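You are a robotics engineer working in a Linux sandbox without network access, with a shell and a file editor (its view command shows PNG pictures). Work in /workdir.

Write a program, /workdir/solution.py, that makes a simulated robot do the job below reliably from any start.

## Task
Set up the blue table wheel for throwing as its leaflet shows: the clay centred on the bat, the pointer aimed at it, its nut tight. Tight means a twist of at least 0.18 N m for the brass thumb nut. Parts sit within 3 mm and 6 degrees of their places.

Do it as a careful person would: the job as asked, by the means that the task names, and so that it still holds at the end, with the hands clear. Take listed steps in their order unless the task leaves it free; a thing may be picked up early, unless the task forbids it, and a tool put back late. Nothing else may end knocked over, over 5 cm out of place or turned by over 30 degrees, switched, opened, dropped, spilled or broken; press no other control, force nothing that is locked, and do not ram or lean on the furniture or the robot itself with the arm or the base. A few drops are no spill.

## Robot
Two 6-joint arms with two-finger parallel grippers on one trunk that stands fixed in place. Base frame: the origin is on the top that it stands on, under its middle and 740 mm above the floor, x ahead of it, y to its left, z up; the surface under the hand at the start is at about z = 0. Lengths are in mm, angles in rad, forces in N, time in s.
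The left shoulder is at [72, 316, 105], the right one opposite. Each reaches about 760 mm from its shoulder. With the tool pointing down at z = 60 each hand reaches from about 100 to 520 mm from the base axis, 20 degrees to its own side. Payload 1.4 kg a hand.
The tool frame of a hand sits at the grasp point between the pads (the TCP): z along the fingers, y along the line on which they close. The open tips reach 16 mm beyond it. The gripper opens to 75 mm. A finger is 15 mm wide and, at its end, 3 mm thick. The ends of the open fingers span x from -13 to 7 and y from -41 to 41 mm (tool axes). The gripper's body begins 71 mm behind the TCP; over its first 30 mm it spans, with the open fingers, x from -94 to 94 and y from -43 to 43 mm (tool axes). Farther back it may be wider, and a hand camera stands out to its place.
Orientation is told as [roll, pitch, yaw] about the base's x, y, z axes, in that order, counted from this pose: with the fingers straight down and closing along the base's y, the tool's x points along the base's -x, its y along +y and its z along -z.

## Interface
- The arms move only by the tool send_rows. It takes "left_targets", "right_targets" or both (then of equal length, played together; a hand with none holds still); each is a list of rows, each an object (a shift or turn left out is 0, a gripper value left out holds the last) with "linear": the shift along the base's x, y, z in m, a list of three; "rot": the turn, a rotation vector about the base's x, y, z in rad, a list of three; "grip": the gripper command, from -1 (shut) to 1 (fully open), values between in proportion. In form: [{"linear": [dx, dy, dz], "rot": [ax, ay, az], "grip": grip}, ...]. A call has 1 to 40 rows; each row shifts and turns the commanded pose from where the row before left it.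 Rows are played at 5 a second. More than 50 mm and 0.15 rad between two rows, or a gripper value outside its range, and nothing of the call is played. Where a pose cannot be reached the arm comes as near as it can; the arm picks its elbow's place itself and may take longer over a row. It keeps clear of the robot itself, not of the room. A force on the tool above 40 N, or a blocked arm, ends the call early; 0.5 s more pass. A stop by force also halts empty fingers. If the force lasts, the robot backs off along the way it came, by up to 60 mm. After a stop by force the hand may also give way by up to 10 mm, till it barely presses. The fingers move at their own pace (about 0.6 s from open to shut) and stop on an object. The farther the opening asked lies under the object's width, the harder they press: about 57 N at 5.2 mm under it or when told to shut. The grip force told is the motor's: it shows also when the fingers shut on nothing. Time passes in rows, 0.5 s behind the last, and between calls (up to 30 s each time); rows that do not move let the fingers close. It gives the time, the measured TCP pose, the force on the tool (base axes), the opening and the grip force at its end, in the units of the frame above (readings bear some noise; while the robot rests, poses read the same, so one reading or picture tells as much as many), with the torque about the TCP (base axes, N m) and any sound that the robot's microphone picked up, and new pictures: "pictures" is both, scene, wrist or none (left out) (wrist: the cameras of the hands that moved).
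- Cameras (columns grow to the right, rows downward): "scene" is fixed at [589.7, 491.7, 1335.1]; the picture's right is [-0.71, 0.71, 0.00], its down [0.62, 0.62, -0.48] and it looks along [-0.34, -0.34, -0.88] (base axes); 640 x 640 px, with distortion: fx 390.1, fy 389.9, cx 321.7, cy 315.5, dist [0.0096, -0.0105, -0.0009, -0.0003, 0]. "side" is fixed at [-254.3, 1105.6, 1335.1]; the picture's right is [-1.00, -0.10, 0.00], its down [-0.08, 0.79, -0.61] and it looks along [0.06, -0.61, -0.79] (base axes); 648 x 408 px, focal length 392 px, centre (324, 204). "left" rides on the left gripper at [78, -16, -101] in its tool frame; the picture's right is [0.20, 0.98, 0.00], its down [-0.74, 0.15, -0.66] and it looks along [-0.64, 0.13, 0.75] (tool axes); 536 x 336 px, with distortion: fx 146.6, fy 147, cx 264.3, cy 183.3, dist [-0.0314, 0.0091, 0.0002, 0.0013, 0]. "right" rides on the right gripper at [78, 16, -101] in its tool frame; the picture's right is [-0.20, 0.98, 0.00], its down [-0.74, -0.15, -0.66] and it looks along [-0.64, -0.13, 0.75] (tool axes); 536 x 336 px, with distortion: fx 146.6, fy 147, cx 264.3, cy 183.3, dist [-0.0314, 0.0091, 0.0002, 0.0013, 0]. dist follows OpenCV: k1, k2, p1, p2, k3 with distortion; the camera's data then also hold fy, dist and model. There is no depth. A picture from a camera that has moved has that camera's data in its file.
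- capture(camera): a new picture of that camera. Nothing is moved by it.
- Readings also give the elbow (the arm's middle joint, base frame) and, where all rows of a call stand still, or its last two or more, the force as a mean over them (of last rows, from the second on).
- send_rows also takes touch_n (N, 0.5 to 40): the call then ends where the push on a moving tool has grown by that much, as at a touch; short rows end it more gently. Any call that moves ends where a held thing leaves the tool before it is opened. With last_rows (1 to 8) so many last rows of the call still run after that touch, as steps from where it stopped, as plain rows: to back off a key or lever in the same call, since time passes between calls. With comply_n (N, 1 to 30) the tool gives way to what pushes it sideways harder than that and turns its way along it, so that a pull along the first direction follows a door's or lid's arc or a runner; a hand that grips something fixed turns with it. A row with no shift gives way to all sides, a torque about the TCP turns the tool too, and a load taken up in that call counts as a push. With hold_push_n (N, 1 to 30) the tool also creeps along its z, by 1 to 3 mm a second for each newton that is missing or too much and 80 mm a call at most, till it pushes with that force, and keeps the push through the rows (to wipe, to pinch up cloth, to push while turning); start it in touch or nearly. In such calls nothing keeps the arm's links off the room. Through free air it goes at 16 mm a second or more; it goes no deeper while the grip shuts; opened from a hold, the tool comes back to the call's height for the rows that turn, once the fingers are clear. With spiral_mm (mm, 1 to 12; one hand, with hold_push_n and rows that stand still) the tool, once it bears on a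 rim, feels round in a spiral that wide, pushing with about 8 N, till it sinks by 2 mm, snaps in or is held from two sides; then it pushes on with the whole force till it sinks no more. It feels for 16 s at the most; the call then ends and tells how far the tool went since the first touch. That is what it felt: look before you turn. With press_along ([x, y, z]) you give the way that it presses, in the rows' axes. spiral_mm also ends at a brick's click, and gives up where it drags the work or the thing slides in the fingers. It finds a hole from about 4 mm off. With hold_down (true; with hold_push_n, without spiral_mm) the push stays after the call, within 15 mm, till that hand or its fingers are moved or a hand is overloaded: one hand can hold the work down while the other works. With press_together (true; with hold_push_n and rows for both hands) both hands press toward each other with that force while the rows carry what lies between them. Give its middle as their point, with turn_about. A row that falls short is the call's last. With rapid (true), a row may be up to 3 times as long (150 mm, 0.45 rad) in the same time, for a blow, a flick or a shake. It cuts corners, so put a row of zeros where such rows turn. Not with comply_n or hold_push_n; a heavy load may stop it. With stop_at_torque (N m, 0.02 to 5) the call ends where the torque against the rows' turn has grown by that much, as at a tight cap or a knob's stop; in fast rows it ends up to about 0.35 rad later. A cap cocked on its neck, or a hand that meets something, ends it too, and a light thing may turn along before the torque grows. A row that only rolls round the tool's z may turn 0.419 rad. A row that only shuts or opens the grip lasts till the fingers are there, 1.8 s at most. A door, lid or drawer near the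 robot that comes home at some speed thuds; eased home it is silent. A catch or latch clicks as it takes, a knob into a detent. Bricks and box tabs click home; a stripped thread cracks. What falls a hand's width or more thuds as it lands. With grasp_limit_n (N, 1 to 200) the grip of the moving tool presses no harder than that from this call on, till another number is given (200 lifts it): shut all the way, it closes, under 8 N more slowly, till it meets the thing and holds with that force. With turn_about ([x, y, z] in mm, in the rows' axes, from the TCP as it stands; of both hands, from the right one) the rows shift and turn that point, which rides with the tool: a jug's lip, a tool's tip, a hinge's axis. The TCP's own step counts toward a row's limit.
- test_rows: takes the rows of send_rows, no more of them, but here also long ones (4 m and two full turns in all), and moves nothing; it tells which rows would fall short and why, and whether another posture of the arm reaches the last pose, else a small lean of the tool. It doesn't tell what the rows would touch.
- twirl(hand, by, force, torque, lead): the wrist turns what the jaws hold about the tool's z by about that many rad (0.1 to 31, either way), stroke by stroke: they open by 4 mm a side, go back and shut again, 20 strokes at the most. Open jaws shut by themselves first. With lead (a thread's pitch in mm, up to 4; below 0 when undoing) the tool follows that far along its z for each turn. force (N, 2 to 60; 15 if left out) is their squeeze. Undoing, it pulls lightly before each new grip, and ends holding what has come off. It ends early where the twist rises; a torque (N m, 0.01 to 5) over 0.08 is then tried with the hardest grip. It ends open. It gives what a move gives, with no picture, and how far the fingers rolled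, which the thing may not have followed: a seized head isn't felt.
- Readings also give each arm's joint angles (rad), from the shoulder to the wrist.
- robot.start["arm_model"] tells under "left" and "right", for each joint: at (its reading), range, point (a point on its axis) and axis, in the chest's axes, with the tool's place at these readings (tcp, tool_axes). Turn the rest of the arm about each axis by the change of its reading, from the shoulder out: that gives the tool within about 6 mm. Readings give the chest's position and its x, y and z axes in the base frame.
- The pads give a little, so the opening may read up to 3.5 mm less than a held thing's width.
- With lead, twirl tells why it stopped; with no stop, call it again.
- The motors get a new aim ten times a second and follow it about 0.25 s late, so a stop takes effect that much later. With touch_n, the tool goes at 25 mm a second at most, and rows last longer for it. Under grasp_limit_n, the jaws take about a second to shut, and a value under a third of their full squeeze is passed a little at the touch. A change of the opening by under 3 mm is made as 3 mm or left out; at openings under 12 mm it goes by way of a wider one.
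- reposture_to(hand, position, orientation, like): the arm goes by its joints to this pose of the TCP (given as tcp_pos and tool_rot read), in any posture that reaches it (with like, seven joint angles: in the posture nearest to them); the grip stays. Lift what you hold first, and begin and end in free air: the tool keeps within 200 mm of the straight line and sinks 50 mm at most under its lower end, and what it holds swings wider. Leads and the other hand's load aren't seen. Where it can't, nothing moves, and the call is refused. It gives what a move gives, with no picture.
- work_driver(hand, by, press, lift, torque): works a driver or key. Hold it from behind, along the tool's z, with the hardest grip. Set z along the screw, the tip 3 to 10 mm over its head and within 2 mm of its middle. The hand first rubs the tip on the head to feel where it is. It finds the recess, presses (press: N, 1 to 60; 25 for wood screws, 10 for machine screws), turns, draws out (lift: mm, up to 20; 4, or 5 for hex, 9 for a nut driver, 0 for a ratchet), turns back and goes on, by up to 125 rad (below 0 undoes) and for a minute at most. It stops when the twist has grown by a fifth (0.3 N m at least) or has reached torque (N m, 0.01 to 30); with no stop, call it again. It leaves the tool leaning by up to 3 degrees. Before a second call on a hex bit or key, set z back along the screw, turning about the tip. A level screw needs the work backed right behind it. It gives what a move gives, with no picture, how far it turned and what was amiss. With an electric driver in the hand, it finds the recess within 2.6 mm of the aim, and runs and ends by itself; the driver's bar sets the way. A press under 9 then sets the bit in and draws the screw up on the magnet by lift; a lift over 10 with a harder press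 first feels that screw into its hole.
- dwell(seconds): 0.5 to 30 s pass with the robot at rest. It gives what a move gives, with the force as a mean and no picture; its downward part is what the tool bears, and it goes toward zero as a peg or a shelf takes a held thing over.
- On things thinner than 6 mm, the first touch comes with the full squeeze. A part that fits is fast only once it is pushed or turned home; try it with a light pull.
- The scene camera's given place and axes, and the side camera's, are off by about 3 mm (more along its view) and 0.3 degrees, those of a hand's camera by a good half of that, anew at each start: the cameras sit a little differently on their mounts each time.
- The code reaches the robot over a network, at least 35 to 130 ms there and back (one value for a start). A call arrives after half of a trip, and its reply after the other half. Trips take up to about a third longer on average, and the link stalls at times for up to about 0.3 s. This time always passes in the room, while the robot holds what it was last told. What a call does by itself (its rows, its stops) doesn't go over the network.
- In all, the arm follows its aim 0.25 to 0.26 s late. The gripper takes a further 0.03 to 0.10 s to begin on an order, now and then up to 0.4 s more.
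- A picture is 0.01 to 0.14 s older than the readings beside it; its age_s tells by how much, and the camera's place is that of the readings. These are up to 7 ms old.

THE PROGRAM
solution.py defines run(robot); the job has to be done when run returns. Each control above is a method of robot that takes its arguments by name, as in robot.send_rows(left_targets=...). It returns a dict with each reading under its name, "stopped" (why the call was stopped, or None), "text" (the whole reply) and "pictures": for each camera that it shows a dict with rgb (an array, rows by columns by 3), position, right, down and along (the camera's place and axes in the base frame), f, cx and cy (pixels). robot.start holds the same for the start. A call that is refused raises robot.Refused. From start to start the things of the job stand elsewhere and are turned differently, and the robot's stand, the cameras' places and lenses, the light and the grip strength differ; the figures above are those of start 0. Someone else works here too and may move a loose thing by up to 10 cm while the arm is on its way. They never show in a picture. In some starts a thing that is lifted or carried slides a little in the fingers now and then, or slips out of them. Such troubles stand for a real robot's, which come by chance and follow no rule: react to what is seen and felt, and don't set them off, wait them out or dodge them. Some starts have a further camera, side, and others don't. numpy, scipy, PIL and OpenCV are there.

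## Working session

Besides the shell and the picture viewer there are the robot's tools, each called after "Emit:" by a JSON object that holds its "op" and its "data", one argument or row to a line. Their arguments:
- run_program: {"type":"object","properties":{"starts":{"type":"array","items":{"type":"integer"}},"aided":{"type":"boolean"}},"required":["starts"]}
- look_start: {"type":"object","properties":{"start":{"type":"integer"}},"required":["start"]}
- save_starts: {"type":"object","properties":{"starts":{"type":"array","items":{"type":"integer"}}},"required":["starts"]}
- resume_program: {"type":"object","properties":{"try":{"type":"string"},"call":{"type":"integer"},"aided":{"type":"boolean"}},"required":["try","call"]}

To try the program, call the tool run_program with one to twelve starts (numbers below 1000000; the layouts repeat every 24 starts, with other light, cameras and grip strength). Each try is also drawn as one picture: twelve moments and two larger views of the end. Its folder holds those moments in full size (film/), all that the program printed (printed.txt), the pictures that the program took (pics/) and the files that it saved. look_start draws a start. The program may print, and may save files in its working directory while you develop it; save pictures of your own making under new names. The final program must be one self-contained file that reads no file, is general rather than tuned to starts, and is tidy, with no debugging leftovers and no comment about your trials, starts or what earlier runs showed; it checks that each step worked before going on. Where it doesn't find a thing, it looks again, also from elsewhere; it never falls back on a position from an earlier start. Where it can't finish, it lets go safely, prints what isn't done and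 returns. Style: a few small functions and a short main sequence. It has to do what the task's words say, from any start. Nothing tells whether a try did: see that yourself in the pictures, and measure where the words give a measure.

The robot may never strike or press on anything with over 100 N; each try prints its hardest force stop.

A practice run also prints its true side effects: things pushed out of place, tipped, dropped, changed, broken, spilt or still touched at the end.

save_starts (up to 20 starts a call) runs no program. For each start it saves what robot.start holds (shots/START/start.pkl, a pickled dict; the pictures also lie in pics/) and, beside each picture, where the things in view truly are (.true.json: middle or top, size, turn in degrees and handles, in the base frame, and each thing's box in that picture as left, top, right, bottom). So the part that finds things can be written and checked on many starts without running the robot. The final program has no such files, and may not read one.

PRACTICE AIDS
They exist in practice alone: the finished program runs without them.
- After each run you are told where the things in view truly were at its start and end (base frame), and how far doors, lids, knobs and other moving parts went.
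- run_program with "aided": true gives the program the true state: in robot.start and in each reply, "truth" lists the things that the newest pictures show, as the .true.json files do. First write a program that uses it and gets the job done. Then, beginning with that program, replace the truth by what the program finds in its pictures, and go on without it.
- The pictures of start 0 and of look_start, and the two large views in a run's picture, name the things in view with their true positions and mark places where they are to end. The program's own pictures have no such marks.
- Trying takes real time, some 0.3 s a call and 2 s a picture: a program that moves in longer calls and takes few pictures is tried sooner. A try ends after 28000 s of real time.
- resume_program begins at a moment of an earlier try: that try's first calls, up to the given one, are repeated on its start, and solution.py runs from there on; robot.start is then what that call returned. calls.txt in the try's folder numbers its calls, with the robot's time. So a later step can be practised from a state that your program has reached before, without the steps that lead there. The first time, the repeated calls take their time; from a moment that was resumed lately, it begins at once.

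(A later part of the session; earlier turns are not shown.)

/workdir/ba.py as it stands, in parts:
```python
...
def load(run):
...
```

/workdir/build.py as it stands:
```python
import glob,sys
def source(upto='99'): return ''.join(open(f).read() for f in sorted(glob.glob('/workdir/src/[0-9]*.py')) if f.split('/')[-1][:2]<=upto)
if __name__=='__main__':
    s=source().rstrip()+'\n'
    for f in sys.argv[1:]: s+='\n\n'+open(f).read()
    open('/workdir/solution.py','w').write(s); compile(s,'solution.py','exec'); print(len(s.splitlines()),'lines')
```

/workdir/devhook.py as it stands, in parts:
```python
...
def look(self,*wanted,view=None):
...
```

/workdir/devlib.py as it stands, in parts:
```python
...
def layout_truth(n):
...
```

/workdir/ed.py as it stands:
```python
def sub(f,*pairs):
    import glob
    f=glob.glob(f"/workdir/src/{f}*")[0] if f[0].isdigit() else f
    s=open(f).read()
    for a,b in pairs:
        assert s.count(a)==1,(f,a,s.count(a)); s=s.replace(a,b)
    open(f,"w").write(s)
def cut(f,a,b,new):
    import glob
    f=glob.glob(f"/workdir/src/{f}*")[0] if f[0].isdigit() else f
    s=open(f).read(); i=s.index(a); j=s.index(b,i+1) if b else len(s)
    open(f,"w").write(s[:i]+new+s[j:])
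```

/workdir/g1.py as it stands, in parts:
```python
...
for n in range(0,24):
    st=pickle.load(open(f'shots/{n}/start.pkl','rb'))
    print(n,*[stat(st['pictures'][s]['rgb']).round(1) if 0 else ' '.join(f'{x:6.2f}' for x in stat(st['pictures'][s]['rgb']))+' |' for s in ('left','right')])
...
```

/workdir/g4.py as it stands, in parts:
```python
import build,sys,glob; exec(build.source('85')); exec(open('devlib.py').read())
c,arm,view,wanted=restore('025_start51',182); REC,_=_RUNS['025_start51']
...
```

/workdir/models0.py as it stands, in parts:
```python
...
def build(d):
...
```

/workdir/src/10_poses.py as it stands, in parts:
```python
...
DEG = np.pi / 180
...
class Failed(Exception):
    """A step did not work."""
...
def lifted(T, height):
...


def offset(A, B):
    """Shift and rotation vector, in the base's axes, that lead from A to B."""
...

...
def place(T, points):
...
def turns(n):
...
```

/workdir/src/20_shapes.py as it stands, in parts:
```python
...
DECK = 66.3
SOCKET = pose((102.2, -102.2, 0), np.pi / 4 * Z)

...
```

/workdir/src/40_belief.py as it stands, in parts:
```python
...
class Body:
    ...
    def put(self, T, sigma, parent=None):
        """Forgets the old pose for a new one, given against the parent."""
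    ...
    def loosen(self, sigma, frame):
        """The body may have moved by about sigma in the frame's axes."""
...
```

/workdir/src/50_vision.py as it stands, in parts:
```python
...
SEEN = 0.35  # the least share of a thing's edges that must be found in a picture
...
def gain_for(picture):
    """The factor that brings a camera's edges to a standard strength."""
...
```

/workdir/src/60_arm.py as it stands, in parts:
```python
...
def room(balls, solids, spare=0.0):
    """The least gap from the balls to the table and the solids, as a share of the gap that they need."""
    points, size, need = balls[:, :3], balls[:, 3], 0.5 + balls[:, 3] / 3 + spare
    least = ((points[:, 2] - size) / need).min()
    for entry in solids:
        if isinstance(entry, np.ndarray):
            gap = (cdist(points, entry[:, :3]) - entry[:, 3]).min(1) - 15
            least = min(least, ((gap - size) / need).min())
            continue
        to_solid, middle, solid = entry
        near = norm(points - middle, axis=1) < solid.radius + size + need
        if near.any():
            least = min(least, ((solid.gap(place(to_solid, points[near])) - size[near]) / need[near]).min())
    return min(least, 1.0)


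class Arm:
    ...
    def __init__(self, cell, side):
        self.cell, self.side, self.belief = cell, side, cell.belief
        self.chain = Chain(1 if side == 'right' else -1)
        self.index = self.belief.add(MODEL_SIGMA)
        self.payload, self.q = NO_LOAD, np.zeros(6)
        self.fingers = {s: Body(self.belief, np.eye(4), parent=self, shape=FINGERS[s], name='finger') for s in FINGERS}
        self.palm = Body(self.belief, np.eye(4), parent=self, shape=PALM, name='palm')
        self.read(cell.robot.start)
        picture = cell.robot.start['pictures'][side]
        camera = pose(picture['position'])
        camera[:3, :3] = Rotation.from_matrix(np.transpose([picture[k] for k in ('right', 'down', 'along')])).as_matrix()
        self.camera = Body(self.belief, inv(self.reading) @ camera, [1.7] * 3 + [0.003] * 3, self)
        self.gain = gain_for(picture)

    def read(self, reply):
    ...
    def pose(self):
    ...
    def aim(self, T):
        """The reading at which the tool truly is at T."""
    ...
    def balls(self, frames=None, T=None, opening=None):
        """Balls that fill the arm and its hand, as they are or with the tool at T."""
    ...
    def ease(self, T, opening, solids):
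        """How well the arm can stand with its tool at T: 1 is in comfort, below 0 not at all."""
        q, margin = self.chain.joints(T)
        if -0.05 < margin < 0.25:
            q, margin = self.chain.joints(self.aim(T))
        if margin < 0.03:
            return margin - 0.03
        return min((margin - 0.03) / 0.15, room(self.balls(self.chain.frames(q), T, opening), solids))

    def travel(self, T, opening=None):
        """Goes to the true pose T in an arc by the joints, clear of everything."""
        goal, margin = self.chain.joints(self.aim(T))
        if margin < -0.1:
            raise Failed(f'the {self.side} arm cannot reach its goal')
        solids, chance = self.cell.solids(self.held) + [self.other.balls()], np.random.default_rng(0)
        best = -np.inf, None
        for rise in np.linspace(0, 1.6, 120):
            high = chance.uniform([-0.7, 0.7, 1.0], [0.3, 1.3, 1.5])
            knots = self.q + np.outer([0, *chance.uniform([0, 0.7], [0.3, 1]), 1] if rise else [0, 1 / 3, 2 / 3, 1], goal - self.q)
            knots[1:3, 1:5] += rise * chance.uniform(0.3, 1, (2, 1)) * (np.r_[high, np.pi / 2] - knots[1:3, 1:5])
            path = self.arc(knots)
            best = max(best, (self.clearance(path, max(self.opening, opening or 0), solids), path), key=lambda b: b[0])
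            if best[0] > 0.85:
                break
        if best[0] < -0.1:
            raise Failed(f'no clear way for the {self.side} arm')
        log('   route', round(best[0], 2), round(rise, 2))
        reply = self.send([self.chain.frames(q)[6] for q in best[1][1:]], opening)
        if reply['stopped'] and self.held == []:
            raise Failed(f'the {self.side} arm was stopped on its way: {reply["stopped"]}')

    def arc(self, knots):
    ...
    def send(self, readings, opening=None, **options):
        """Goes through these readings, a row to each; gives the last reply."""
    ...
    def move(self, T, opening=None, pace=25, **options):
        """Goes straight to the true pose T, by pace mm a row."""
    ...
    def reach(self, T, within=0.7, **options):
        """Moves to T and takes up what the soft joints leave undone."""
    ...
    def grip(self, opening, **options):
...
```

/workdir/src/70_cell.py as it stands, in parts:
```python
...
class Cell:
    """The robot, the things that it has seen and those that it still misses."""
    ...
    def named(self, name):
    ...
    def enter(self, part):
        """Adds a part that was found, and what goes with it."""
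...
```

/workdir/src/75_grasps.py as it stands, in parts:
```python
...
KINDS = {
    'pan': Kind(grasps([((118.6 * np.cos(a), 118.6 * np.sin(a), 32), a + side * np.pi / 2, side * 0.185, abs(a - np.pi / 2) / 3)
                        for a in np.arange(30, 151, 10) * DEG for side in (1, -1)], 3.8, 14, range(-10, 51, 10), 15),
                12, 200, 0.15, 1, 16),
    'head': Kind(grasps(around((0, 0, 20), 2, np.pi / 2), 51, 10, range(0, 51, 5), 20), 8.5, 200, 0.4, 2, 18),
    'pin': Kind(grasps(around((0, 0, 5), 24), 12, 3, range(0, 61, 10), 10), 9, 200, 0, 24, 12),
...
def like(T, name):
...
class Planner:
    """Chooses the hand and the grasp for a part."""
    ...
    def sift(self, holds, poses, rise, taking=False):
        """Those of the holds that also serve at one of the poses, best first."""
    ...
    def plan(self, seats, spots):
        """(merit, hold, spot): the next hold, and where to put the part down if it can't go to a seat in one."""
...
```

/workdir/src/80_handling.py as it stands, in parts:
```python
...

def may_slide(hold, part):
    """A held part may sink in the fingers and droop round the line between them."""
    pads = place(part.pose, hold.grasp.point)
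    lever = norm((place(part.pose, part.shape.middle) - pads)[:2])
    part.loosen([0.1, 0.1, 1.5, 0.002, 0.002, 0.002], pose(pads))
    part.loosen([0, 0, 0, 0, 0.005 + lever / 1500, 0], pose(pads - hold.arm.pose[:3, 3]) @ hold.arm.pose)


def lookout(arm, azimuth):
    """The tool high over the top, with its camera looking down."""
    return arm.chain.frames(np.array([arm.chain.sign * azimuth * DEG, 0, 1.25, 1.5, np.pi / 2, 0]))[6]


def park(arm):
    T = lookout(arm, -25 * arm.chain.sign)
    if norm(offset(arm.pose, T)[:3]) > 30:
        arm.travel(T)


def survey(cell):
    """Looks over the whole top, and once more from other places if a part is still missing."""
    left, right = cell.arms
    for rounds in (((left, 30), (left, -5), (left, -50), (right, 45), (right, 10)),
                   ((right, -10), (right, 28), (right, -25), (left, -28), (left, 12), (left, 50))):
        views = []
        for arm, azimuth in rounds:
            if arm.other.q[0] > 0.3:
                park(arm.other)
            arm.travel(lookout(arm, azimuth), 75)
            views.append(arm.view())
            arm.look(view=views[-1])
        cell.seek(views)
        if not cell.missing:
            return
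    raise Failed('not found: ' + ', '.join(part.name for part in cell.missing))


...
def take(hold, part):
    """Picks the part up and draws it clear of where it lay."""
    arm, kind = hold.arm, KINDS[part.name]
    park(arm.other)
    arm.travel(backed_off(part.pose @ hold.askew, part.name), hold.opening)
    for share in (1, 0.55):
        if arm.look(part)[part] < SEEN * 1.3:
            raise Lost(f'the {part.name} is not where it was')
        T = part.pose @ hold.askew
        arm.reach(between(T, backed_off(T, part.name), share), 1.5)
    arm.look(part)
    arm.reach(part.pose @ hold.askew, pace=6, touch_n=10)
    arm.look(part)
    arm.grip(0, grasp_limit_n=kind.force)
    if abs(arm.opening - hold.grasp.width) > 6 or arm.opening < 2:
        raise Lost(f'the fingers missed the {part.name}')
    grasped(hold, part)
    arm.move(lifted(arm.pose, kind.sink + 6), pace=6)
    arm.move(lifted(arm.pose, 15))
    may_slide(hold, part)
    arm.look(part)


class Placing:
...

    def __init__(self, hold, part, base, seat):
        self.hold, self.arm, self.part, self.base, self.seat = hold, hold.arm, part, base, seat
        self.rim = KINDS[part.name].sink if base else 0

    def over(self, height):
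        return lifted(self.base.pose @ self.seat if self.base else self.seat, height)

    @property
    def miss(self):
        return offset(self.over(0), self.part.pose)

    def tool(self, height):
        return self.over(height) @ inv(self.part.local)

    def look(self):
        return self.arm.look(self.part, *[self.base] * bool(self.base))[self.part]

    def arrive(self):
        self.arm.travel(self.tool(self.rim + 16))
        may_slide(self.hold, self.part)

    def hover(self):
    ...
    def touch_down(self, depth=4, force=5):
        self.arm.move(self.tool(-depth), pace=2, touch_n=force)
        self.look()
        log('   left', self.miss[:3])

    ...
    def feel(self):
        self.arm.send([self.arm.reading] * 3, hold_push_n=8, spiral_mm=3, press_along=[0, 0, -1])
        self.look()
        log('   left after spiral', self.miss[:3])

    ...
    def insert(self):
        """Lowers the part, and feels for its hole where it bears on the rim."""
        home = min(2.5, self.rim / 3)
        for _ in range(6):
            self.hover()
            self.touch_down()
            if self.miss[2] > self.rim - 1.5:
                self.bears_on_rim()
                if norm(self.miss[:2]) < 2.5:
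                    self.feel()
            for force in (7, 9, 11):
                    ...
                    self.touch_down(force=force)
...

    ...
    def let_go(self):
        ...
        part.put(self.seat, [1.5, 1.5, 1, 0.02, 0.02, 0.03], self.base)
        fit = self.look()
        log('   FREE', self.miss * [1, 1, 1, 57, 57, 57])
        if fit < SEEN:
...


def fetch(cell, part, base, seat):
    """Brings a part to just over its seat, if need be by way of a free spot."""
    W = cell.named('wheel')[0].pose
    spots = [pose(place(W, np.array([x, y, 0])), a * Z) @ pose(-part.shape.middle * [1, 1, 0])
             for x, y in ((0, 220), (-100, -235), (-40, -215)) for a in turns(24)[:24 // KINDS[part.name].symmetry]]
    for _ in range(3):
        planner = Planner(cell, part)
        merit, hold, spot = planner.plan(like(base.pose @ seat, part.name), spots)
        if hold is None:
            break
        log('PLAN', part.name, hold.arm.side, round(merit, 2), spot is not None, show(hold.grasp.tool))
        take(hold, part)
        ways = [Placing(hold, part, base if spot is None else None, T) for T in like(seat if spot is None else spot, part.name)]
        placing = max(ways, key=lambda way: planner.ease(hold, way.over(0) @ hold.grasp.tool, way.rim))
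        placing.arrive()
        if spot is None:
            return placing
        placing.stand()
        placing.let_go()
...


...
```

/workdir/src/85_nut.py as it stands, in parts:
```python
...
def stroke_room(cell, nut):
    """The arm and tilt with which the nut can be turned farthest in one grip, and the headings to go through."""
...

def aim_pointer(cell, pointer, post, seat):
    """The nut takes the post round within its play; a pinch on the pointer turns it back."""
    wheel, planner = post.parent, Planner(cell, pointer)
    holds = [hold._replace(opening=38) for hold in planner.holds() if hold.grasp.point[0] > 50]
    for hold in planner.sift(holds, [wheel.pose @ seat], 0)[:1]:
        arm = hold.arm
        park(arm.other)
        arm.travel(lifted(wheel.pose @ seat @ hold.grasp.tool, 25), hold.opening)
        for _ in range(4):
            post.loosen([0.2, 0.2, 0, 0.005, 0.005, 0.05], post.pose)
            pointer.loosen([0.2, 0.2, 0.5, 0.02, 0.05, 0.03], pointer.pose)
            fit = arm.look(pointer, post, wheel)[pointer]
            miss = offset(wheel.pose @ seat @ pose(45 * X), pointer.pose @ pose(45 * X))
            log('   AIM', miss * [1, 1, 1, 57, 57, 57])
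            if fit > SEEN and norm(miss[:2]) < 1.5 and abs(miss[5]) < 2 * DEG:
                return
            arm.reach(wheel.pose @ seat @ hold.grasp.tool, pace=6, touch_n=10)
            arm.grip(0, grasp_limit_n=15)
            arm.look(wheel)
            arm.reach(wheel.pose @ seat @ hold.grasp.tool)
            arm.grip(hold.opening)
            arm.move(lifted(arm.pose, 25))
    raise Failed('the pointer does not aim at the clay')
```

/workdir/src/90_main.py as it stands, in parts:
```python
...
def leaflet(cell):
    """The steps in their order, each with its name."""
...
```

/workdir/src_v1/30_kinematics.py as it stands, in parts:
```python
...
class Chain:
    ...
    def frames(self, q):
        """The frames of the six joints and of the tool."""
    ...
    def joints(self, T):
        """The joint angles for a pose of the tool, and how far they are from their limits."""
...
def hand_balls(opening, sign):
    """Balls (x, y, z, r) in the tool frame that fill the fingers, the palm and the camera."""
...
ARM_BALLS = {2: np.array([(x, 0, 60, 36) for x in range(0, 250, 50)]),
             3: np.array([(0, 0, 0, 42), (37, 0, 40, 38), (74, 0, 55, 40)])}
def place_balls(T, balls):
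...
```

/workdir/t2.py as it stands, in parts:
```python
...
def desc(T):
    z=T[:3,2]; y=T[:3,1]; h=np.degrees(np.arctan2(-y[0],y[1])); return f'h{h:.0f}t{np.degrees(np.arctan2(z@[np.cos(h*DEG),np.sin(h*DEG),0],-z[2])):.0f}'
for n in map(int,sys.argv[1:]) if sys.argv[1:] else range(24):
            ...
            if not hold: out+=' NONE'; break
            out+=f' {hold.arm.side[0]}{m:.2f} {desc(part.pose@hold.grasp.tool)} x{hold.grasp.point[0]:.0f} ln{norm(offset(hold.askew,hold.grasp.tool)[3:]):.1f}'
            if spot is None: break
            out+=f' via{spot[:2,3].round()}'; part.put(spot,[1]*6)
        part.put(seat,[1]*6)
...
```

```bash
cd /workdir && python - <<'E'
from ed import *
sub('20',("(102.2, -102.2, 0)","(101.9, -101.9, 0)"))
sub('60',("            gap = (cdist(points, entry[:, :3]) - entry[:, 3]).min(1) - 15\n","            gap = (cdist(points, entry[:, :3]) - entry[:, 3]).min(1)\n"),
("    @property\n    def other(self):",'''    def bulk(self, frames):
        """Balls that the other arm keeps out of when this one stands so."""
        upper_arm = place_balls(frames[1], np.array([(0, 0, z, 40) for z in range(0, 300, 66)]))
        return np.vstack([self.balls(frames, frames[6], 75)[-17:], upper_arm]) + [0, 0, 0, 65]

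    @property
    def other(self):'''),
('''        goal, margin = self.chain.joints(self.aim(T))
        if margin < -0.1:
            raise Failed(f'the {self.side} arm cannot reach its goal')
        solids, chance = self.cell.solids(self.held) + [self.other.balls()], np.random.default_rng(0)
''','''        for _ in range(3):
            stopped = self.send([self.chain.frames(q)[6] for q in self.route(T, opening)[1:]], opening)['stopped']
            if not stopped or norm(offset(self.pose, T)[:3]) < 15:
                return
        raise Failed(f'the {self.side} arm was held up on its way ({stopped})')

    def route(self, T, opening):
        """Tries ever higher arcs until one has room."""
        goal, margin = self.chain.joints(self.aim(T))
        if margin < -0.1:
            raise Failed(f'the {self.side} arm cannot reach its goal')
        solids, chance = self.cell.solids(self.held) + [self.other.bulk(self.other.frames)], np.random.default_rng(0)
'''),
('''        reply = self.send([self.chain.frames(q)[6] for q in best[1][1:]], opening)
        if reply['stopped'] and self.held == []:
            raise Failed(f'the {self.side} arm was stopped on its way: {reply["stopped"]}')
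''','''        return best[1]
'''),
("        return min((margin - 0.03) / 0.15, room(self.balls(self.chain.frames(q), T, opening), solids))",
 "        return min((margin - 0.03) / 0.15, room(self.balls(self.chain.frames(q), T, opening), solids + [self.other.parked]))"),
("        self.gain = gain_for(picture)\n","        self.gain, self.parked = gain_for(picture), self.bulk(self.lookout(-25 * self.chain.sign))\n"),
("    def bulk(self, frames):",'''    def lookout(self, azimuth):
        """The frames with the hand high over the top and its camera looking down."""
        return self.chain.frames(np.array([self.chain.sign * azimuth * DEG, 0, 1.25, 1.5, np.pi / 2, 0]))

    def bulk(self, frames):'''))
cut('80',"def lookout(arm","def park(arm)","")
sub('80',("T = lookout(arm, -25 * arm.chain.sign)","T = arm.lookout(-25 * arm.chain.sign)[6]"),("arm.travel(lookout(arm, azimuth), 75)","arm.travel(arm.lookout(azimuth)[6], 75)"),
("        if arm.look(part)[part] < SEEN * 1.3:\n","        if max(fit for body, fit in arm.look(*rack, part).items() if body in (*rack, part)) < THERE:\n"),
("    arm, kind = hold.arm, KINDS[part.name]\n    park","    arm, kind = hold.arm, KINDS[part.name]\n    rack = [part.parent] if part.parent in arm.cell.named('rack') else []\n    park"),
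('''        self.arm.move(self.tool(-depth), pace=2, touch_n=force)
        self.look()
''','''        self.arm.move(self.tool(-depth), pace=2, touch_n=force)
        self.bumped(0.02)
'''),
('''press_along=[0, 0, -1])
        self.look()
''','''press_along=[0, 0, -1])
        self.bumped(0.06)
'''),
("    def arrive(self):",'''    def bumped(self, turn):
        """Looks after a touch, which may rock a loose base and turn a round part in the fingers."""
        if self.base and self.base.parent:
            self.base.loosen([0.2, 0.2, 0, 0.02, 0.02, 0.01], self.base.pose)
        if self.part.held and KINDS[self.part.name].symmetry > 4:
            may_slide(self.hold, self.part, 0.2, turn)
        return self.look()

    def arrive(self):'''),
("        fit = self.look()\n        log('   FREE'","        fit = self.bumped(0)\n        log('   FREE'"),
("            may_slide(self.hold, self.part)\n        raise Failed","            self.bumped(0.01)\n        raise Failed"),
("def may_slide(hold, part):","def may_slide(hold, part, sink=1.5, turn=0.005):"),("[0.1, 0.1, 1.5, 0.002","[0.1, 0.1, sink, 0.002"),("0.005 + lever / 1500","turn + lever / 1500"),
("                if norm(self.miss[:2]) < 2.5:\n","                if norm(self.miss[:2]) < 2:\n"))
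sub('50',("SWELL = ","THERE = 0.45  # and the share that shows it to be still in its place\nSWELL = "))
cut('85',"def aim_pointer",None,'''def aim_pointer(cell, pointer, post, seat):
    """The nut takes the post round within its play; a pinch on the pointer turns it back."""
    wheel, planner = post.parent, Planner(cell, pointer)
    holds = [hold._replace(opening=42) for hold in planner.holds() if hold.grasp.point[0] > 50]
    for hold in planner.sift(holds, [wheel.pose @ seat], 0)[:1]:
        arm = hold.arm
        park(arm.other)
        arm.travel(lifted(wheel.pose @ seat @ hold.grasp.tool, 25), hold.opening)
        for _ in range(5):
            post.put(post.T, [0.3, 0.3, 0.1, 0.005, 0.005, 0.06], wheel)
            pointer.put(pointer.T, [0.3, 0.3, 0.1, 0.003, 0.003, 0.06], post)
            fit = arm.look(wheel, pointer, post)[pointer]
            miss = offset(wheel.pose @ seat, pointer.pose)
            log('   AIM', miss * [1, 1, 1, 57, 57, 57])
            if fit > THERE and abs(miss[5]) < 1.6 * DEG:
                return
            arm.reach(wheel.pose @ seat @ hold.grasp.tool, pace=6, touch_n=10)
            arm.grip(0, grasp_limit_n=15)
            arm.grip(hold.opening)
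            arm.move(lifted(arm.pose, 25))
    raise Failed('the pointer does not aim at the clay')


''')
E
cat > t7.py <<'E'
import build,sys; exec(build.source('90')); exec(open('devlib.py').read())
def log(*a): pass
def desc(T):
    z=T[:3,2]; y=T[:3,1]; h=np.degrees(np.arctan2(-y[0],y[1])); return f'h{h:.0f}t{np.degrees(np.arctan2(z@[np.cos(h*DEG),np.sin(h*DEG),0],-z[2])):.0f}'
def world(n):
    class R: start=pickle.load(open(f'shots/{n}/start.pkl','rb'))
    cell=Cell(R)
    for k,T in layout_truth(n):
        for b in [b for b in cell.missing if b.name==k][:1]: b.put(T,[1]*6); cell.enter(b)
    return cell
def fake_install(cell,part,base,seat):
    global out
    out+=f' |{part.name[:4]}'
    for leg in range(3):
        m,hold,spot=Planner(cell,part).plan(like(base.pose@seat,part.name),spots_for(cell,part))
        if not hold: out+=' NONE'; break
        out+=f' {hold.arm.side[0]}{m:.2f}'
        if spot is None: break
        out+=f' via{spot[:2,3].round()}'.replace('. ',',').replace('.]',']'); part.put(spot,[1]*6)
    part.put(seat,[1]*6,base)
def fake_tighten(cell,nut,post):
    global out
    a,t,H=stroke_room(cell,nut); out+=f' |{a.side[0]} t{t/DEG:.0f} {(H[0]-H[-1])/DEG:.0f}'
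def fake_aim(cell,pointer,post,seat):
    global out
    P=Planner(cell,pointer); h=P.sift([h._replace(opening=42) for h in P.holds() if h.grasp.point[0]>50],[post.parent.pose@seat],0); out+=f' |aim {h[0].arm.side[0]}{h[0].merit:.2f}' if h else ' NONE'
if __name__=='__main__':
    install,tighten,aim_pointer=fake_install,fake_tighten,fake_aim
    for n in map(int,sys.argv[1:]) if sys.argv[1:] else range(24):
        cell=world(n); out=f'{n} wy{cell.named("wheel")[0].pose[1,3]:.0f}'
        if cell.missing: print(n,'no truth for',[b.name for b in cell.missing]); continue
        for f in leaflet(cell).values(): f()
        print(out,flush=True)
E
python - <<'E'
from ed import *
sub('80',('''def fetch(cell, part, base, seat):
    """Brings a part to just over its seat, if need be by way of a free spot."""
    W = cell.named('wheel')[0].pose
    spots = [pose(place(W, np.array([x, y, 0])), a * Z) @ pose(-part.shape.middle * [1, 1, 0])
             for x, y in ((0, 220), (-100, -235), (-40, -215)) for a in turns(24)[:24 // KINDS[part.name].symmetry]]
''','''def spots_for(cell, part):
    """Places beside the wheel where a part may wait."""
    wheel = cell.named('wheel')[0].pose
    return [pose(place(wheel, np.array([x, y, 0])) * [1, 1, 0], a * Z) @ pose(-part.shape.middle * [1, 1, 0])
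            for x, y in ((0, 220), (-100, -235), (-40, -215)) for a in turns(24)[:24 // KINDS[part.name].symmetry]]


def fetch(cell, part, base, seat):
    """Brings a part to just over its seat, if need be by way of a free spot."""
'''),("part.name), spots)","part.name), spots_for(cell, part))"))
E
python -c "
import build; exec(build.source('60')); print(hand_balls(75,1)[-10:]); print(len(ARM_BALLS[2])+len(ARM_BALLS[3]))"; time python t7.py
```

```text
[[ -78.   -12.   -74.    15. ]
 [ -78.   -51.5  -74.    15. ]
 [   0.     0.  -109.     6. ]
 [  20.     4.  -109.     6. ]
 [  40.     8.  -109.     6. ]
 [  60.    12.  -109.     6. ]
 [  85.5   17.6 -109.    16. ]
 [ -44.     0.  -105.    33. ]
 [ -44.     0.  -140.    33. ]
 [ -44.     0.  -175.    36. ]]
8
0 wy230 |pan l0.90 |pan l0.67 |head l0.82 |pin l0.83 |pin r0.75 |bat l0.90 |ball l0.96 |post r0.80 |poin l0.53 via[358,489] l0.88 |nut l0.88 |l t40 95 |aim l0.56
1 no truth for ['rack']
2 wy130 |pan l0.84 |pan l0.73 |head l1.00 |pin r0.67 |pin r0.83 |bat r0.88 |ball l0.79 |post r0.84 |poin l0.63 |nut r0.83 |l t50 100 |aim l0.52
3 wy130 |pan l0.84 |pan l0.73 |head l1.00 |pin l0.75 |pin r0.83 |bat r0.88 |ball r0.79 |post r0.84 |poin l0.63 |nut r0.83 |l t50 100 |aim l0.52
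4 no truth for ['rack']
5 wy130 |pan l0.84 |pan l0.73 |head l0.96 |pin l0.75 |pin r0.83 |bat r0.61 via[ 280,-105] l1.00 |ball l0.79 |post r0.84 |poin l0.32 via[419,328] l0.83 |nut r0.83 |l t50 100 |aim l0.52
6 wy130 |pan l0.84 |pan l0.73 |head l1.00 |pin r0.67 |pin r0.83 |bat r0.88 |ball r0.79 |post r0.84 |poin l0.48 via[ 241,-127] l0.83 |nut r0.83 |l t50 100 |aim l0.52
7 wy130 |pan l0.84 |pan l0.73 |head l1.00 |pin l0.67 |pin r0.83 |bat r0.88 |ball l0.79 |post r0.84 |poin l0.41 via[419,328] l0.83 |nut r0.83 |l t50 100 |aim l0.52
8 wy130 |pan l0.84 |pan l0.73 |head l1.00 |pin r0.67 |pin r0.83 |bat r0.88 |ball r0.79 |post r0.84 |poin l0.43 |nut r0.83 |l t50 100 |aim l0.52
9 wy230 |pan l0.90 |pan l0.67 |head l0.82 |pin l0.83 |pin l0.75 |bat l0.90 |ball l0.96 |post r0.80 |poin l0.52 |nut r0.53 via[280, -5] l0.92 |l t40 95 |aim l0.56
10 wy230 |pan l0.90 |pan l0.67 |head l0.82 |pin l0.83 |pin l0.75 |bat l0.90 |ball l0.96 |post r0.80 |poin l0.88 |nut l0.79 |l t40 95 |aim l0.56
11 wy230 |pan l0.90 |pan l0.67 |head l0.82 |pin l0.83 |pin l0.75 |bat l0.90 |ball l0.96 |post r0.80 |poin l0.37 via[392,407] l0.88 |nut r0.57 via[280, -5] l0.92 |l t40 95 |aim l0.56
12 no truth for ['rack']
13 wy130 |pan l0.84 |pan l0.73 |head l1.00 |pin r0.67 |pin r0.83 |bat r0.65 via[ 280,-105] l1.00 |ball l0.79 |post r0.84 |poin l0.25 via[380,306] l0.67 |nut r0.83 |l t50 100 |aim l0.52
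14 wy230 |pan l0.90 |pan l0.67 |head l0.82 |pin l0.83 |pin r0.75 |bat l0.90 |ball l0.96 |post r0.80 |poin l0.45 via[358,489] l0.88 |nut r0.53 via[280, -5] l0.92 |l t40 95 |aim l0.56
15 no truth for ['rack']
16 wy130 |pan l0.84 |pan l0.73 |head r0.83 |pin r0.67 |pin r0.83 |bat r0.88 |ball l0.88 |post r0.84 |poin l0.48 |nut r0.83 |l t50 100 |aim l0.52
17 wy130 |pan l0.84 |pan l0.73 |head r0.83 |pin r0.67 |pin r0.83 |bat r0.88 |ball l0.79 |post r0.84 |poin l0.43 |nut r0.83 |l t50 100 |aim l0.52
18 wy130 |pan l0.84 |pan l0.73 |head r0.83 |pin r0.67 |pin r0.83 |bat r0.88 |ball r0.79 |post r0.84 |poin l0.21 via[ 241,-127] l0.83 |nut r0.83 |l t50 100 |aim l0.52
19 wy130 |pan l0.84 |pan l0.73 |head l1.00 |pin r0.67 |pin r0.83 |bat r0.88 |ball r0.58 |post r0.84 |poin l0.43 |nut r0.83 |l t50 100 |aim l0.52
20 wy130 |pan l0.84 |pan l0.73 |head l1.00 |pin r0.67 |pin r0.83 |bat r0.88 |ball l0.79 |post r0.84 |poin l0.24 via[380,306] l0.67 |nut r0.53 via[ 280,-105] l0.88 |l t50 100 |aim l0.52
21 wy130 |pan l0.84 |pan l0.73 |head l1.00 |pin r0.67 |pin r0.83 |bat r0.88 |ball r0.79 |post r0.84 |poin l0.83 |nut r0.83 |l t50 100 |aim l0.52
22 wy130 |pan l0.84 |pan l0.73 |head l1.00 |pin r0.67 |pin r0.83 |bat r0.88 |ball r0.79 |post r0.84 |poin l0.48 via[ 241,-127] l0.83 |nut r0.83 |l t50 100 |aim l0.52
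23 wy130 |pan l0.84 |pan l0.73 |head r0.83 |pin r0.67 |pin r0.83 |bat r0.88 |ball r0.79 |post r0.84 |poin l0.41 via[419,328] l0.83 |nut r0.83 |l t50 100 |aim l0.52
real	1m47.088s
user	1m44.295s
sys	0m0.170s
```

```bash
cd /workdir && ls && wc -l src/*.py && python build.py devhook.py && wc -l solution.py
```

```text
a0.py
ba.py
ba0.pkl
ba1.pkl
ba2.pkl
ba2.py
ba3.py
base0.py
build.py
c0.py
c1.py
c2.py
c3.py
cm.py
cm2.py
d1.py
d2.py
d3.py
d4.py
devhook.py
devlib.py
dv.py
ed.py
fb.py
ff.py
fz.py
g1.py
g2.py
g3.py
g4.py
h0.py
k0.py
kfit.py
kin.py
lf.py
lf2.py
lg.sh
lg2.sh
lg3.sh
models0.py
mont.py
ortho.py
ovm.py
pics
q1.py
r1.py
rp.py
runs
s1.py
shots
solution.py
src
src_v1
start0
survey.py
t1.py
t2.py
t3.py
t4.py
t5.py
t6.py
t7.py
tbl.py
v
x1.py
x2.py
x3.py
x4.py
x5.py
x6.py
x7.py
x8.py
zm.py
   94 src/10_poses.py
  161 src/20_shapes.py
   75 src/30_kinematics.py
   82 src/40_belief.py
  174 src/50_vision.py
  221 src/60_arm.py
  161 src/70_cell.py
  125 src/75_grasps.py
  237 src/80_handling.py
   98 src/85_nut.py
   46 src/90_main.py
 1474 total
1523 lines
1523 solution.py
```

```bash
cd /workdir && cat src/0*.py src/10_*.py src/20_*.py src/30_*.py
```

```text
"""Sets up the blue table wheel in the order of its leaflet.

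The edges of the parts' models are matched in the hand cameras' pictures. One
Kalman filter gathers from them where each part is and how far each arm truly
lies from its readings. Lengths are in mm, angles in rad, forces in N.
"""
import copy
import functools
import itertools
from typing import NamedTuple

import cv2
import numpy as np
from numpy.linalg import inv, norm
from scipy.spatial import ConvexHull
from scipy.spatial.distance import cdist
from scipy.spatial.transform import Rotation

DEG = np.pi / 180
X, Y, Z = np.eye(3)


class Failed(Exception):
    """A step did not work."""


class Lost(Failed):
    """A part is not where it was taken to be."""


# ---------------------------------------------------------------------- poses

def pose(shift=(0, 0, 0), turn=(0, 0, 0)):
    T = np.eye(4)
    T[:3, :3] = cv2.Rodrigues(np.array(turn, float))[0]
    T[:3, 3] = shift
    return T


def step(v):
    return pose(v[:3], v[3:])


def spin(angle, axis=Z):
    return pose(turn=angle * axis)


def lifted(T, height):
    return pose(height * Z) @ T


def offset(A, B):
    """Shift and rotation vector, in the base's axes, that lead from A to B."""
    turn = Rotation.from_matrix(B[:3, :3] @ A[:3, :3].T).as_rotvec()
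    return np.r_[B[:3, 3] - A[:3, 3], turn]


def shifted(T, v):
    """The pose that the offset v leads to."""
    return pose(T[:3, 3] + v[:3], v[3:]) @ pose(-T[:3, 3]) @ T


def between(A, B, share):
    return shifted(A, share * offset(A, B))


def place(T, points):
    return points @ T[:3, :3].T + T[:3, 3]


def adjoint(T):
    """Carries a small motion from T's own axes to those that T is given in."""
    A = np.zeros((6, 6))
    A[:3, :3] = A[3:, 3:] = T[:3, :3]
    A[:3, 3:] = np.cross(T[:3, 3], T[:3, :3].T).T
    return A


def unit(v):
    return v / (norm(v, axis=-1, keepdims=True) + 1e-9)


def turns(n):
    return np.arange(n) * 2 * np.pi / n


DOWN = spin(np.pi, Y)


def tool(point, heading, tilt, lean=0.0):
    """The tool with its fingers tilted from straight down toward a heading."""
    return pose(point, heading * Z) @ spin(lean, X) @ spin(-tilt, Y) @ DOWN


# --------------------------------------------------------------------- shapes

def lathe(profile, x=0, y=0, sides=24):
    a = np.linspace(0, 2 * np.pi, sides, endpoint=False)
    return np.array([(x + r * np.cos(t), y + r * np.sin(t), z) for r, z in profile for t in a])


def rod(r, z0, z1, x=0, y=0, sides=24):
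    return lathe([(r, z0), (r, z1)], x, y, sides)


def half_lathe(profile, sides):
    return np.array([(r * np.cos(t), r * np.sin(t), z) for r, z in profile
                     for t in np.linspace(1 / r, np.pi - 1 / r, sides + 1)])


def block(hx, hy, z0, z1, x=0, y=0):
    return np.array(list(itertools.product((x - hx, x + hx), (y - hy, y + hy), (z0, z1))), float)


def edge_points(a, b, normals):
    """Rows of a point on the edge, the stretch it stands for and both faces' normals."""
    n = int(norm(b - a) / 2.5) + 1
    return [np.r_[a + (b - a) * (k + 0.5) / n, (b - a) / n, normals] for k in range(n)]


class Solid:
    """The convex hull of some points, less convex holes."""

    def __init__(self, points, *holes):
        hull = ConvexHull(points)
        self.planes = hull.equations[np.unique(hull.equations.round(4) + 0.0, axis=0, return_index=True)[1]]
        self.middle = (points.min(0) + points.max(0)) / 2
        self.radius = norm(points - self.middle, axis=1).max()
        self.holes = [Solid(hole) for hole in holes]
        normal, rows = hull.equations[:, :3], []
        for i, (corners, neighbours) in enumerate(zip(hull.simplices, hull.neighbors)):
            for k, j in enumerate(neighbours):
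                if j > i and normal[i] @ normal[j] < 0.99999:
                    rows += edge_points(*points[np.delete(corners, k)], np.r_[normal[i], normal[j]])
        self.edges = np.array(rows)
        rims = []
        for hole in self.holes:
            E = hole.edges
            rims.append(E[((E[:, 6:9] * E[:, 9:]).sum(1) < 0.8) & (self.depth(E[:, :3]) < 0.1)]
                        * np.repeat([1, -1], 6))
            hole.planes = hole.planes[norm(hole.planes[:, None] - self.planes, axis=2).min(1) > 1e-3]
        E = np.vstack([self.edges] + rims)
        self.edges = E[self.gap(E[:, :3]) < 0.1]

    def depth(self, points):
        return (points @ self.planes[:, :3].T + self.planes[:, 3]).max(1)

    def gap(self, points):
        """At most the distance from each point to the solid; negative inside it."""
        return np.max([self.depth(points)] + [-hole.depth(points) for hole in self.holes], 0)

    def span(self, eye, rays, grow):
        slope = rays @ self.planes[:, :3].T
        slope[np.abs(slope) < 1e-9] = 1e-9
        t = (grow - self.planes[:, 3] - self.planes[:, :3] @ eye) / slope
        return np.where(slope < 0, t, 0).max(1), np.where(slope > 0, t, 1).min(1)

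    def hides(self, eye, points, grow):
        """Which of the points can't be seen from the eye."""
        hidden = crosses(eye, points, self.middle, self.radius + 3)
        if hidden.any():
            rays = points[hidden] - eye
            enter, leave = self.span(eye, rays, grow)
            inside = np.minimum(leave, 1) - np.maximum(enter, 0)
            for hole in self.holes:
                a, b = hole.span(eye, rays, 0.1)
                inside -= (np.minimum(b, leave) - np.maximum(a, enter)).clip(0)
            hidden[hidden] = inside * norm(rays, axis=1) > 0.2
        return hidden


def crosses(eye, points, middle, radius):
    """Which lines from the eye to the points pass through a ball."""
    rays = points - eye
    t = (rays @ (middle - eye) / (rays ** 2).sum(1)).clip(0, 1)
    return norm(eye + rays * t[:, None] - middle, axis=1) < radius


class Shape:
    def __init__(self, *solids, edges=None, grow=-0.05):
        self.solids, self.grow = solids, grow
        self.edges = np.vstack([s.edges for s in solids]) if edges is None else edges
        points = np.vstack([s.edges[:, :3] for s in solids])
        self.middle = (points.min(0) + points.max(0)) / 2
        self.radius = norm(points - self.middle, axis=1).max()
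        self.points = points[np.unique((points / 8).round(), axis=0, return_index=True)[1]]

    def hides(self, eye, points):
        hidden = crosses(eye, points, self.middle, self.radius + 3)
        if hidden.any():
            hidden[hidden] = np.any([solid.hides(eye, points[hidden], self.grow) for solid in self.solids], 0)
        return hidden


DECK = 66.3
SOCKET = pose((101.9, -101.9, 0), np.pi / 4 * Z)


def wheel_shape():
    corner = [8 * np.array([np.cos(a) * np.cos(e), np.sin(a) * np.cos(e), np.sin(e)])
              for a, e in itertools.product(np.linspace(0, np.pi / 2, 4), repeat=2)]
    body = np.array([(i * (117 + x), j * (117 + y), h) for i in (1, -1) for j in (1, -1)
                     for x, y, z in corner for h in (DECK - 8 + z, 8 - z)])
    pegs = [Solid(lathe([(4, DECK), (4, 80), (2.5, 82)], i * 55.2, j * 75.6))
            for i in (1, -1) for j in (1, -1)]
    return Shape(Solid(body), *pegs,
                 Solid(lathe([(20, DECK), (20, 81.3), (19, 82.3)], sides=32)), Solid(rod(14, 82.3, 94.3)),
                 Solid(np.vstack([block(6, 10.5, 94.3, 110.5), block(5, 10.5, 94.3, 112)])),
                 Solid(place(SOCKET, block(11.8, 11.8, DECK, 96.3)), place(SOCKET, block(6.5, 6.5, DECK, 96.3))))


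def pan_shape():
    return Shape(Solid(half_lathe([(114.6, 0), (122, 40)], 48),
                       lathe([(111.3, 3.6), (118.1, 40)], sides=96), rod(24.4, 0, 5)),
                 Solid(half_lathe([(28.3, 3.6), (28.3, 19.6)], 16), rod(24.4, 3.6, 19.6, sides=32)),
                 *[Solid(rod(8.7, 3.6, 18, i * 75.7, 55.4), rod(4.75, 3.6, 18, i * 75.7, 55.4)) for i in (1, -1)])


def disc(r, z0, z1, finger_hole, finger_x, pin_hole, *holes):
    return Solid(rod(r, z0, z1, sides=96), *holes,
                 *[rod(finger_hole, z0, z1, x=i * finger_x, sides=32) for i in (1, -1)],
                 *[rod(pin_hole, z0, z1, y=i * 58.1, sides=16) for i in (1, -1)])


def finger_shape(side):
    """One finger, its pad in the plane y = 0, with the two edges that stand out in pictures."""
    flip = np.array([1, side, 1])
    levels = [np.array([(x0, 0, z), (7.1, 0, z), (7.1, thick, z), (x0 + slant, thick, z)]) * flip
              for z, x0, thick, slant in ((16, -3.5, 2.6, 0), (-12, -28, 7.4, 8), (-50, -62, 25, 30), (-75, -88, 30, 0))]
    lines = [[(7.0, 3.0, 13), (7.1, 7.4, -12), (7.3, 18.2, -38)],
             [(-7.1, -0.2, 12), (-29.3, 1.0, -12), (-54.3, 2.8, -40)]]
    edges = [row for line in np.array(lines) * flip for a, b in zip(line, line[1:])
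             for row in edge_points(a, b, np.zeros(6))]
    return Shape(*[Solid(np.vstack(pair)) for pair in zip(levels, levels[1:])], edges=np.array(edges), grow=1.2)


SHAPES = {
    'wheel': wheel_shape(),
    'pan': pan_shape(),
    'head': Shape(disc(75, 11.4, 20, 14, 36, 3.5, block(6.5, 11, 11.4, 20)), Solid(rod(20, 0, 11.4))),
    'bat': Shape(disc(78, 0, 9, 13.2, 50.2, 6.85)),
    'rack': Shape(Solid(block(70, 22, 0, 30)), Solid(block(6, 6, 30, 114, x=45))),
    'bare rack': Shape(Solid(block(70, 22, 0, 30))),
    'pin': Shape(Solid(lathe([(6, 0), (6, 8.5), (4.5, 10)])), Solid(rod(3, -12, 0, sides=16))),
    'ball': Shape(Solid(lathe([(21.5, 0), (24.3, 4.1), (25.5, 8.2), (26, 13)] +
                              [(26 * np.cos(e), 20.4 + 23.8 * np.sin(e)) for e in np.linspace(0, 1.45, 10)], sides=32))),
    'post': Shape(Solid(block(6, 6, 1.7, 110.3)), Solid(block(4, 4, 110.3, 122.5)), Solid(rod(2.8, 122.5, 136, sides=16))),
    'pointer': Shape(Solid(block(11, 11, 0, 14.8), block(4.5, 4.5, 0, 14.8)), Solid(block(32.3, 6, 0.5, 9.4, x=43.3)),
                     Solid(np.vstack([block(0, 6, 2, 8, x=75.6), block(0, 0.5, 5, 6, x=100)]))),
    'nut': Shape(Solid(rod(13.2, 4, 14.2, sides=32), rod(3.1, 4, 14.2, sides=16)), Solid(rod(7, 0, 4))),
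}
FINGERS = {side: finger_shape(side) for side in (1, -1)}
PALM = Shape(Solid(block(50, 75, -200, -62, x=-43)), edges=np.zeros((0, 12)))


# ----------------------------------------------------------------- kinematics

LOWER = np.array([-2.583, -1.536, 0.035, -1.536, 0.035, -2.059])
UPPER = np.array([3.019, 2.059, 3.054, 1.536, 3.107, 2.059])
STRAIGHT = np.array([0, 0, np.pi / 2, 0, np.pi / 2, 0])
FLANGE = pose((166.3, 0, -44), np.pi / 2 * Y)
MASSES = [(1, (0, 0, 132), 1.4), (2, (120, 0, 55), 1.0), (3, (50, 0, 40), 0.45),
          (4, (10, 0, 0), 0.4), (6, (-35, 0, -90), 0.7)]


class Chain:
    """The joints of one arm; sign is 1 for the right arm and -1 for the left."""

    def __init__(self, sign):
        self.sign = sign
        self.links = np.array([(60, -300 * sign, 105), (20, 0, 0), (0, 0, 264), (245, 0, 60), (74, 0, 0), (0, 0, 0)])
        self.axes = np.array([sign * Z, Y, Y, Y, -sign * Z, sign * X])

    def frames(self, q):
        """The frames of the six joints and of the tool."""
        F = list(itertools.accumulate(map(pose, self.links, self.axes * (q - STRAIGHT)[:, None]), np.matmul))
        return np.array(F + [F[-1] @ FLANGE])

    def screws(self, F):
        """The motion that each joint gives, one to a column."""
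        axes = (F[:6, :3, :3] @ self.axes[:, :, None])[:, :, 0]
        return np.c_[np.cross(F[:6, :3, 3], axes), axes].T

    def loads(self, F, payload):
        """The torque of gravity on each joint, in N m."""
        screws, torque = self.screws(F), np.zeros(6)
        for link, point, mass in MASSES + [(6, *payload)]:
            x, y, _ = place(F[link], np.array(point))
            torque[:link + 1] -= 9.8e-3 * mass * (np.array([0, 0, 1, y, -x, 0]) @ screws)[:link + 1]
        return torque

    def joints(self, T):
        """The joint angles for a pose of the tool, and how far they are from their limits."""
        x, y, z = T[:3, 3] - 44 * T[:3, 0] - 166.3 * T[:3, 2] - self.links[0]
        heading = np.arctan2(y, x)
        M = spin(-heading) @ T
        yaw, pitch = np.arcsin(np.clip(M[1, 2], -1, 1)), np.arctan2(-M[2, 2], M[0, 2])
        M = spin(-yaw) @ spin(-pitch, Y) @ M
        out, up = np.hypot(x, y) - 20 - 74 * np.cos(pitch), z + 74 * np.sin(pitch)
        forearm, reach = np.hypot(245, 60), np.hypot(out, up)
        bend = np.arccos(np.clip((reach ** 2 - 264 ** 2 - forearm ** 2) / (2 * 264 * forearm), -1, 1))
        shoulder = np.arctan2(out, up) - np.arctan2(forearm * np.sin(bend), 264 + forearm * np.cos(bend))
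        elbow = bend + np.arctan2(60, 245)
        q = np.array([self.sign * heading, shoulder, elbow, pitch + np.pi / 2 - shoulder - elbow,
                      np.pi / 2 - self.sign * yaw, self.sign * np.arctan2(M[2, 1], M[1, 1])])
        return q, min((q - LOWER).min(), (UPPER - q).min(), (264 + forearm - reach) / 100)


@functools.lru_cache
def hand_balls(opening, sign):
    """Balls (x, y, z, r) in the tool frame that fill the fingers, the palm and the camera."""
    balls = []
    for side in (1, -1):
        for z, x0, x1, thick in ((14.5, -2, 5.5, 3), (8, -9, 5, 4), (0, -16, 4.5, 5.3), (-12, -25, 3.5, 7.4),
                                 (-25, -34, 1, 13), (-38, -44, -2, 18), (-52, -68, -7, 28)):
            count = 2 + int((x1 - x0) / max(thick, 6))
            balls += [(x, side * (opening + thick) / 2, z, thick / 2) for x in np.linspace(x0, x1, count)]
        balls += [(x, side * y, -74, 15) for x in (-10, -44, -78) for y in (12, max(36, opening / 2 + 14))]
    balls += [(x, sign * x / 5, -109, 6) for x in (0, 20, 40, 60)] + [(85.5, sign * 17.6, -109, 16)]
    return np.array(balls + [(-44, 0, -105, 33), (-44, 0, -140, 33), (-44, 0, -175, 36)])


ARM_BALLS = {2: np.array([(x, 0, 60, 36) for x in range(0, 250, 50)]),
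             3: np.array([(0, 0, 0, 42), (37, 0, 40, 38), (74, 0, 55, 40)])}


def place_balls(T, balls):
    return np.c_[place(T, balls[:, :3]), balls[:, 3]]

cat: 'src/0*.py': No such file or directory
```

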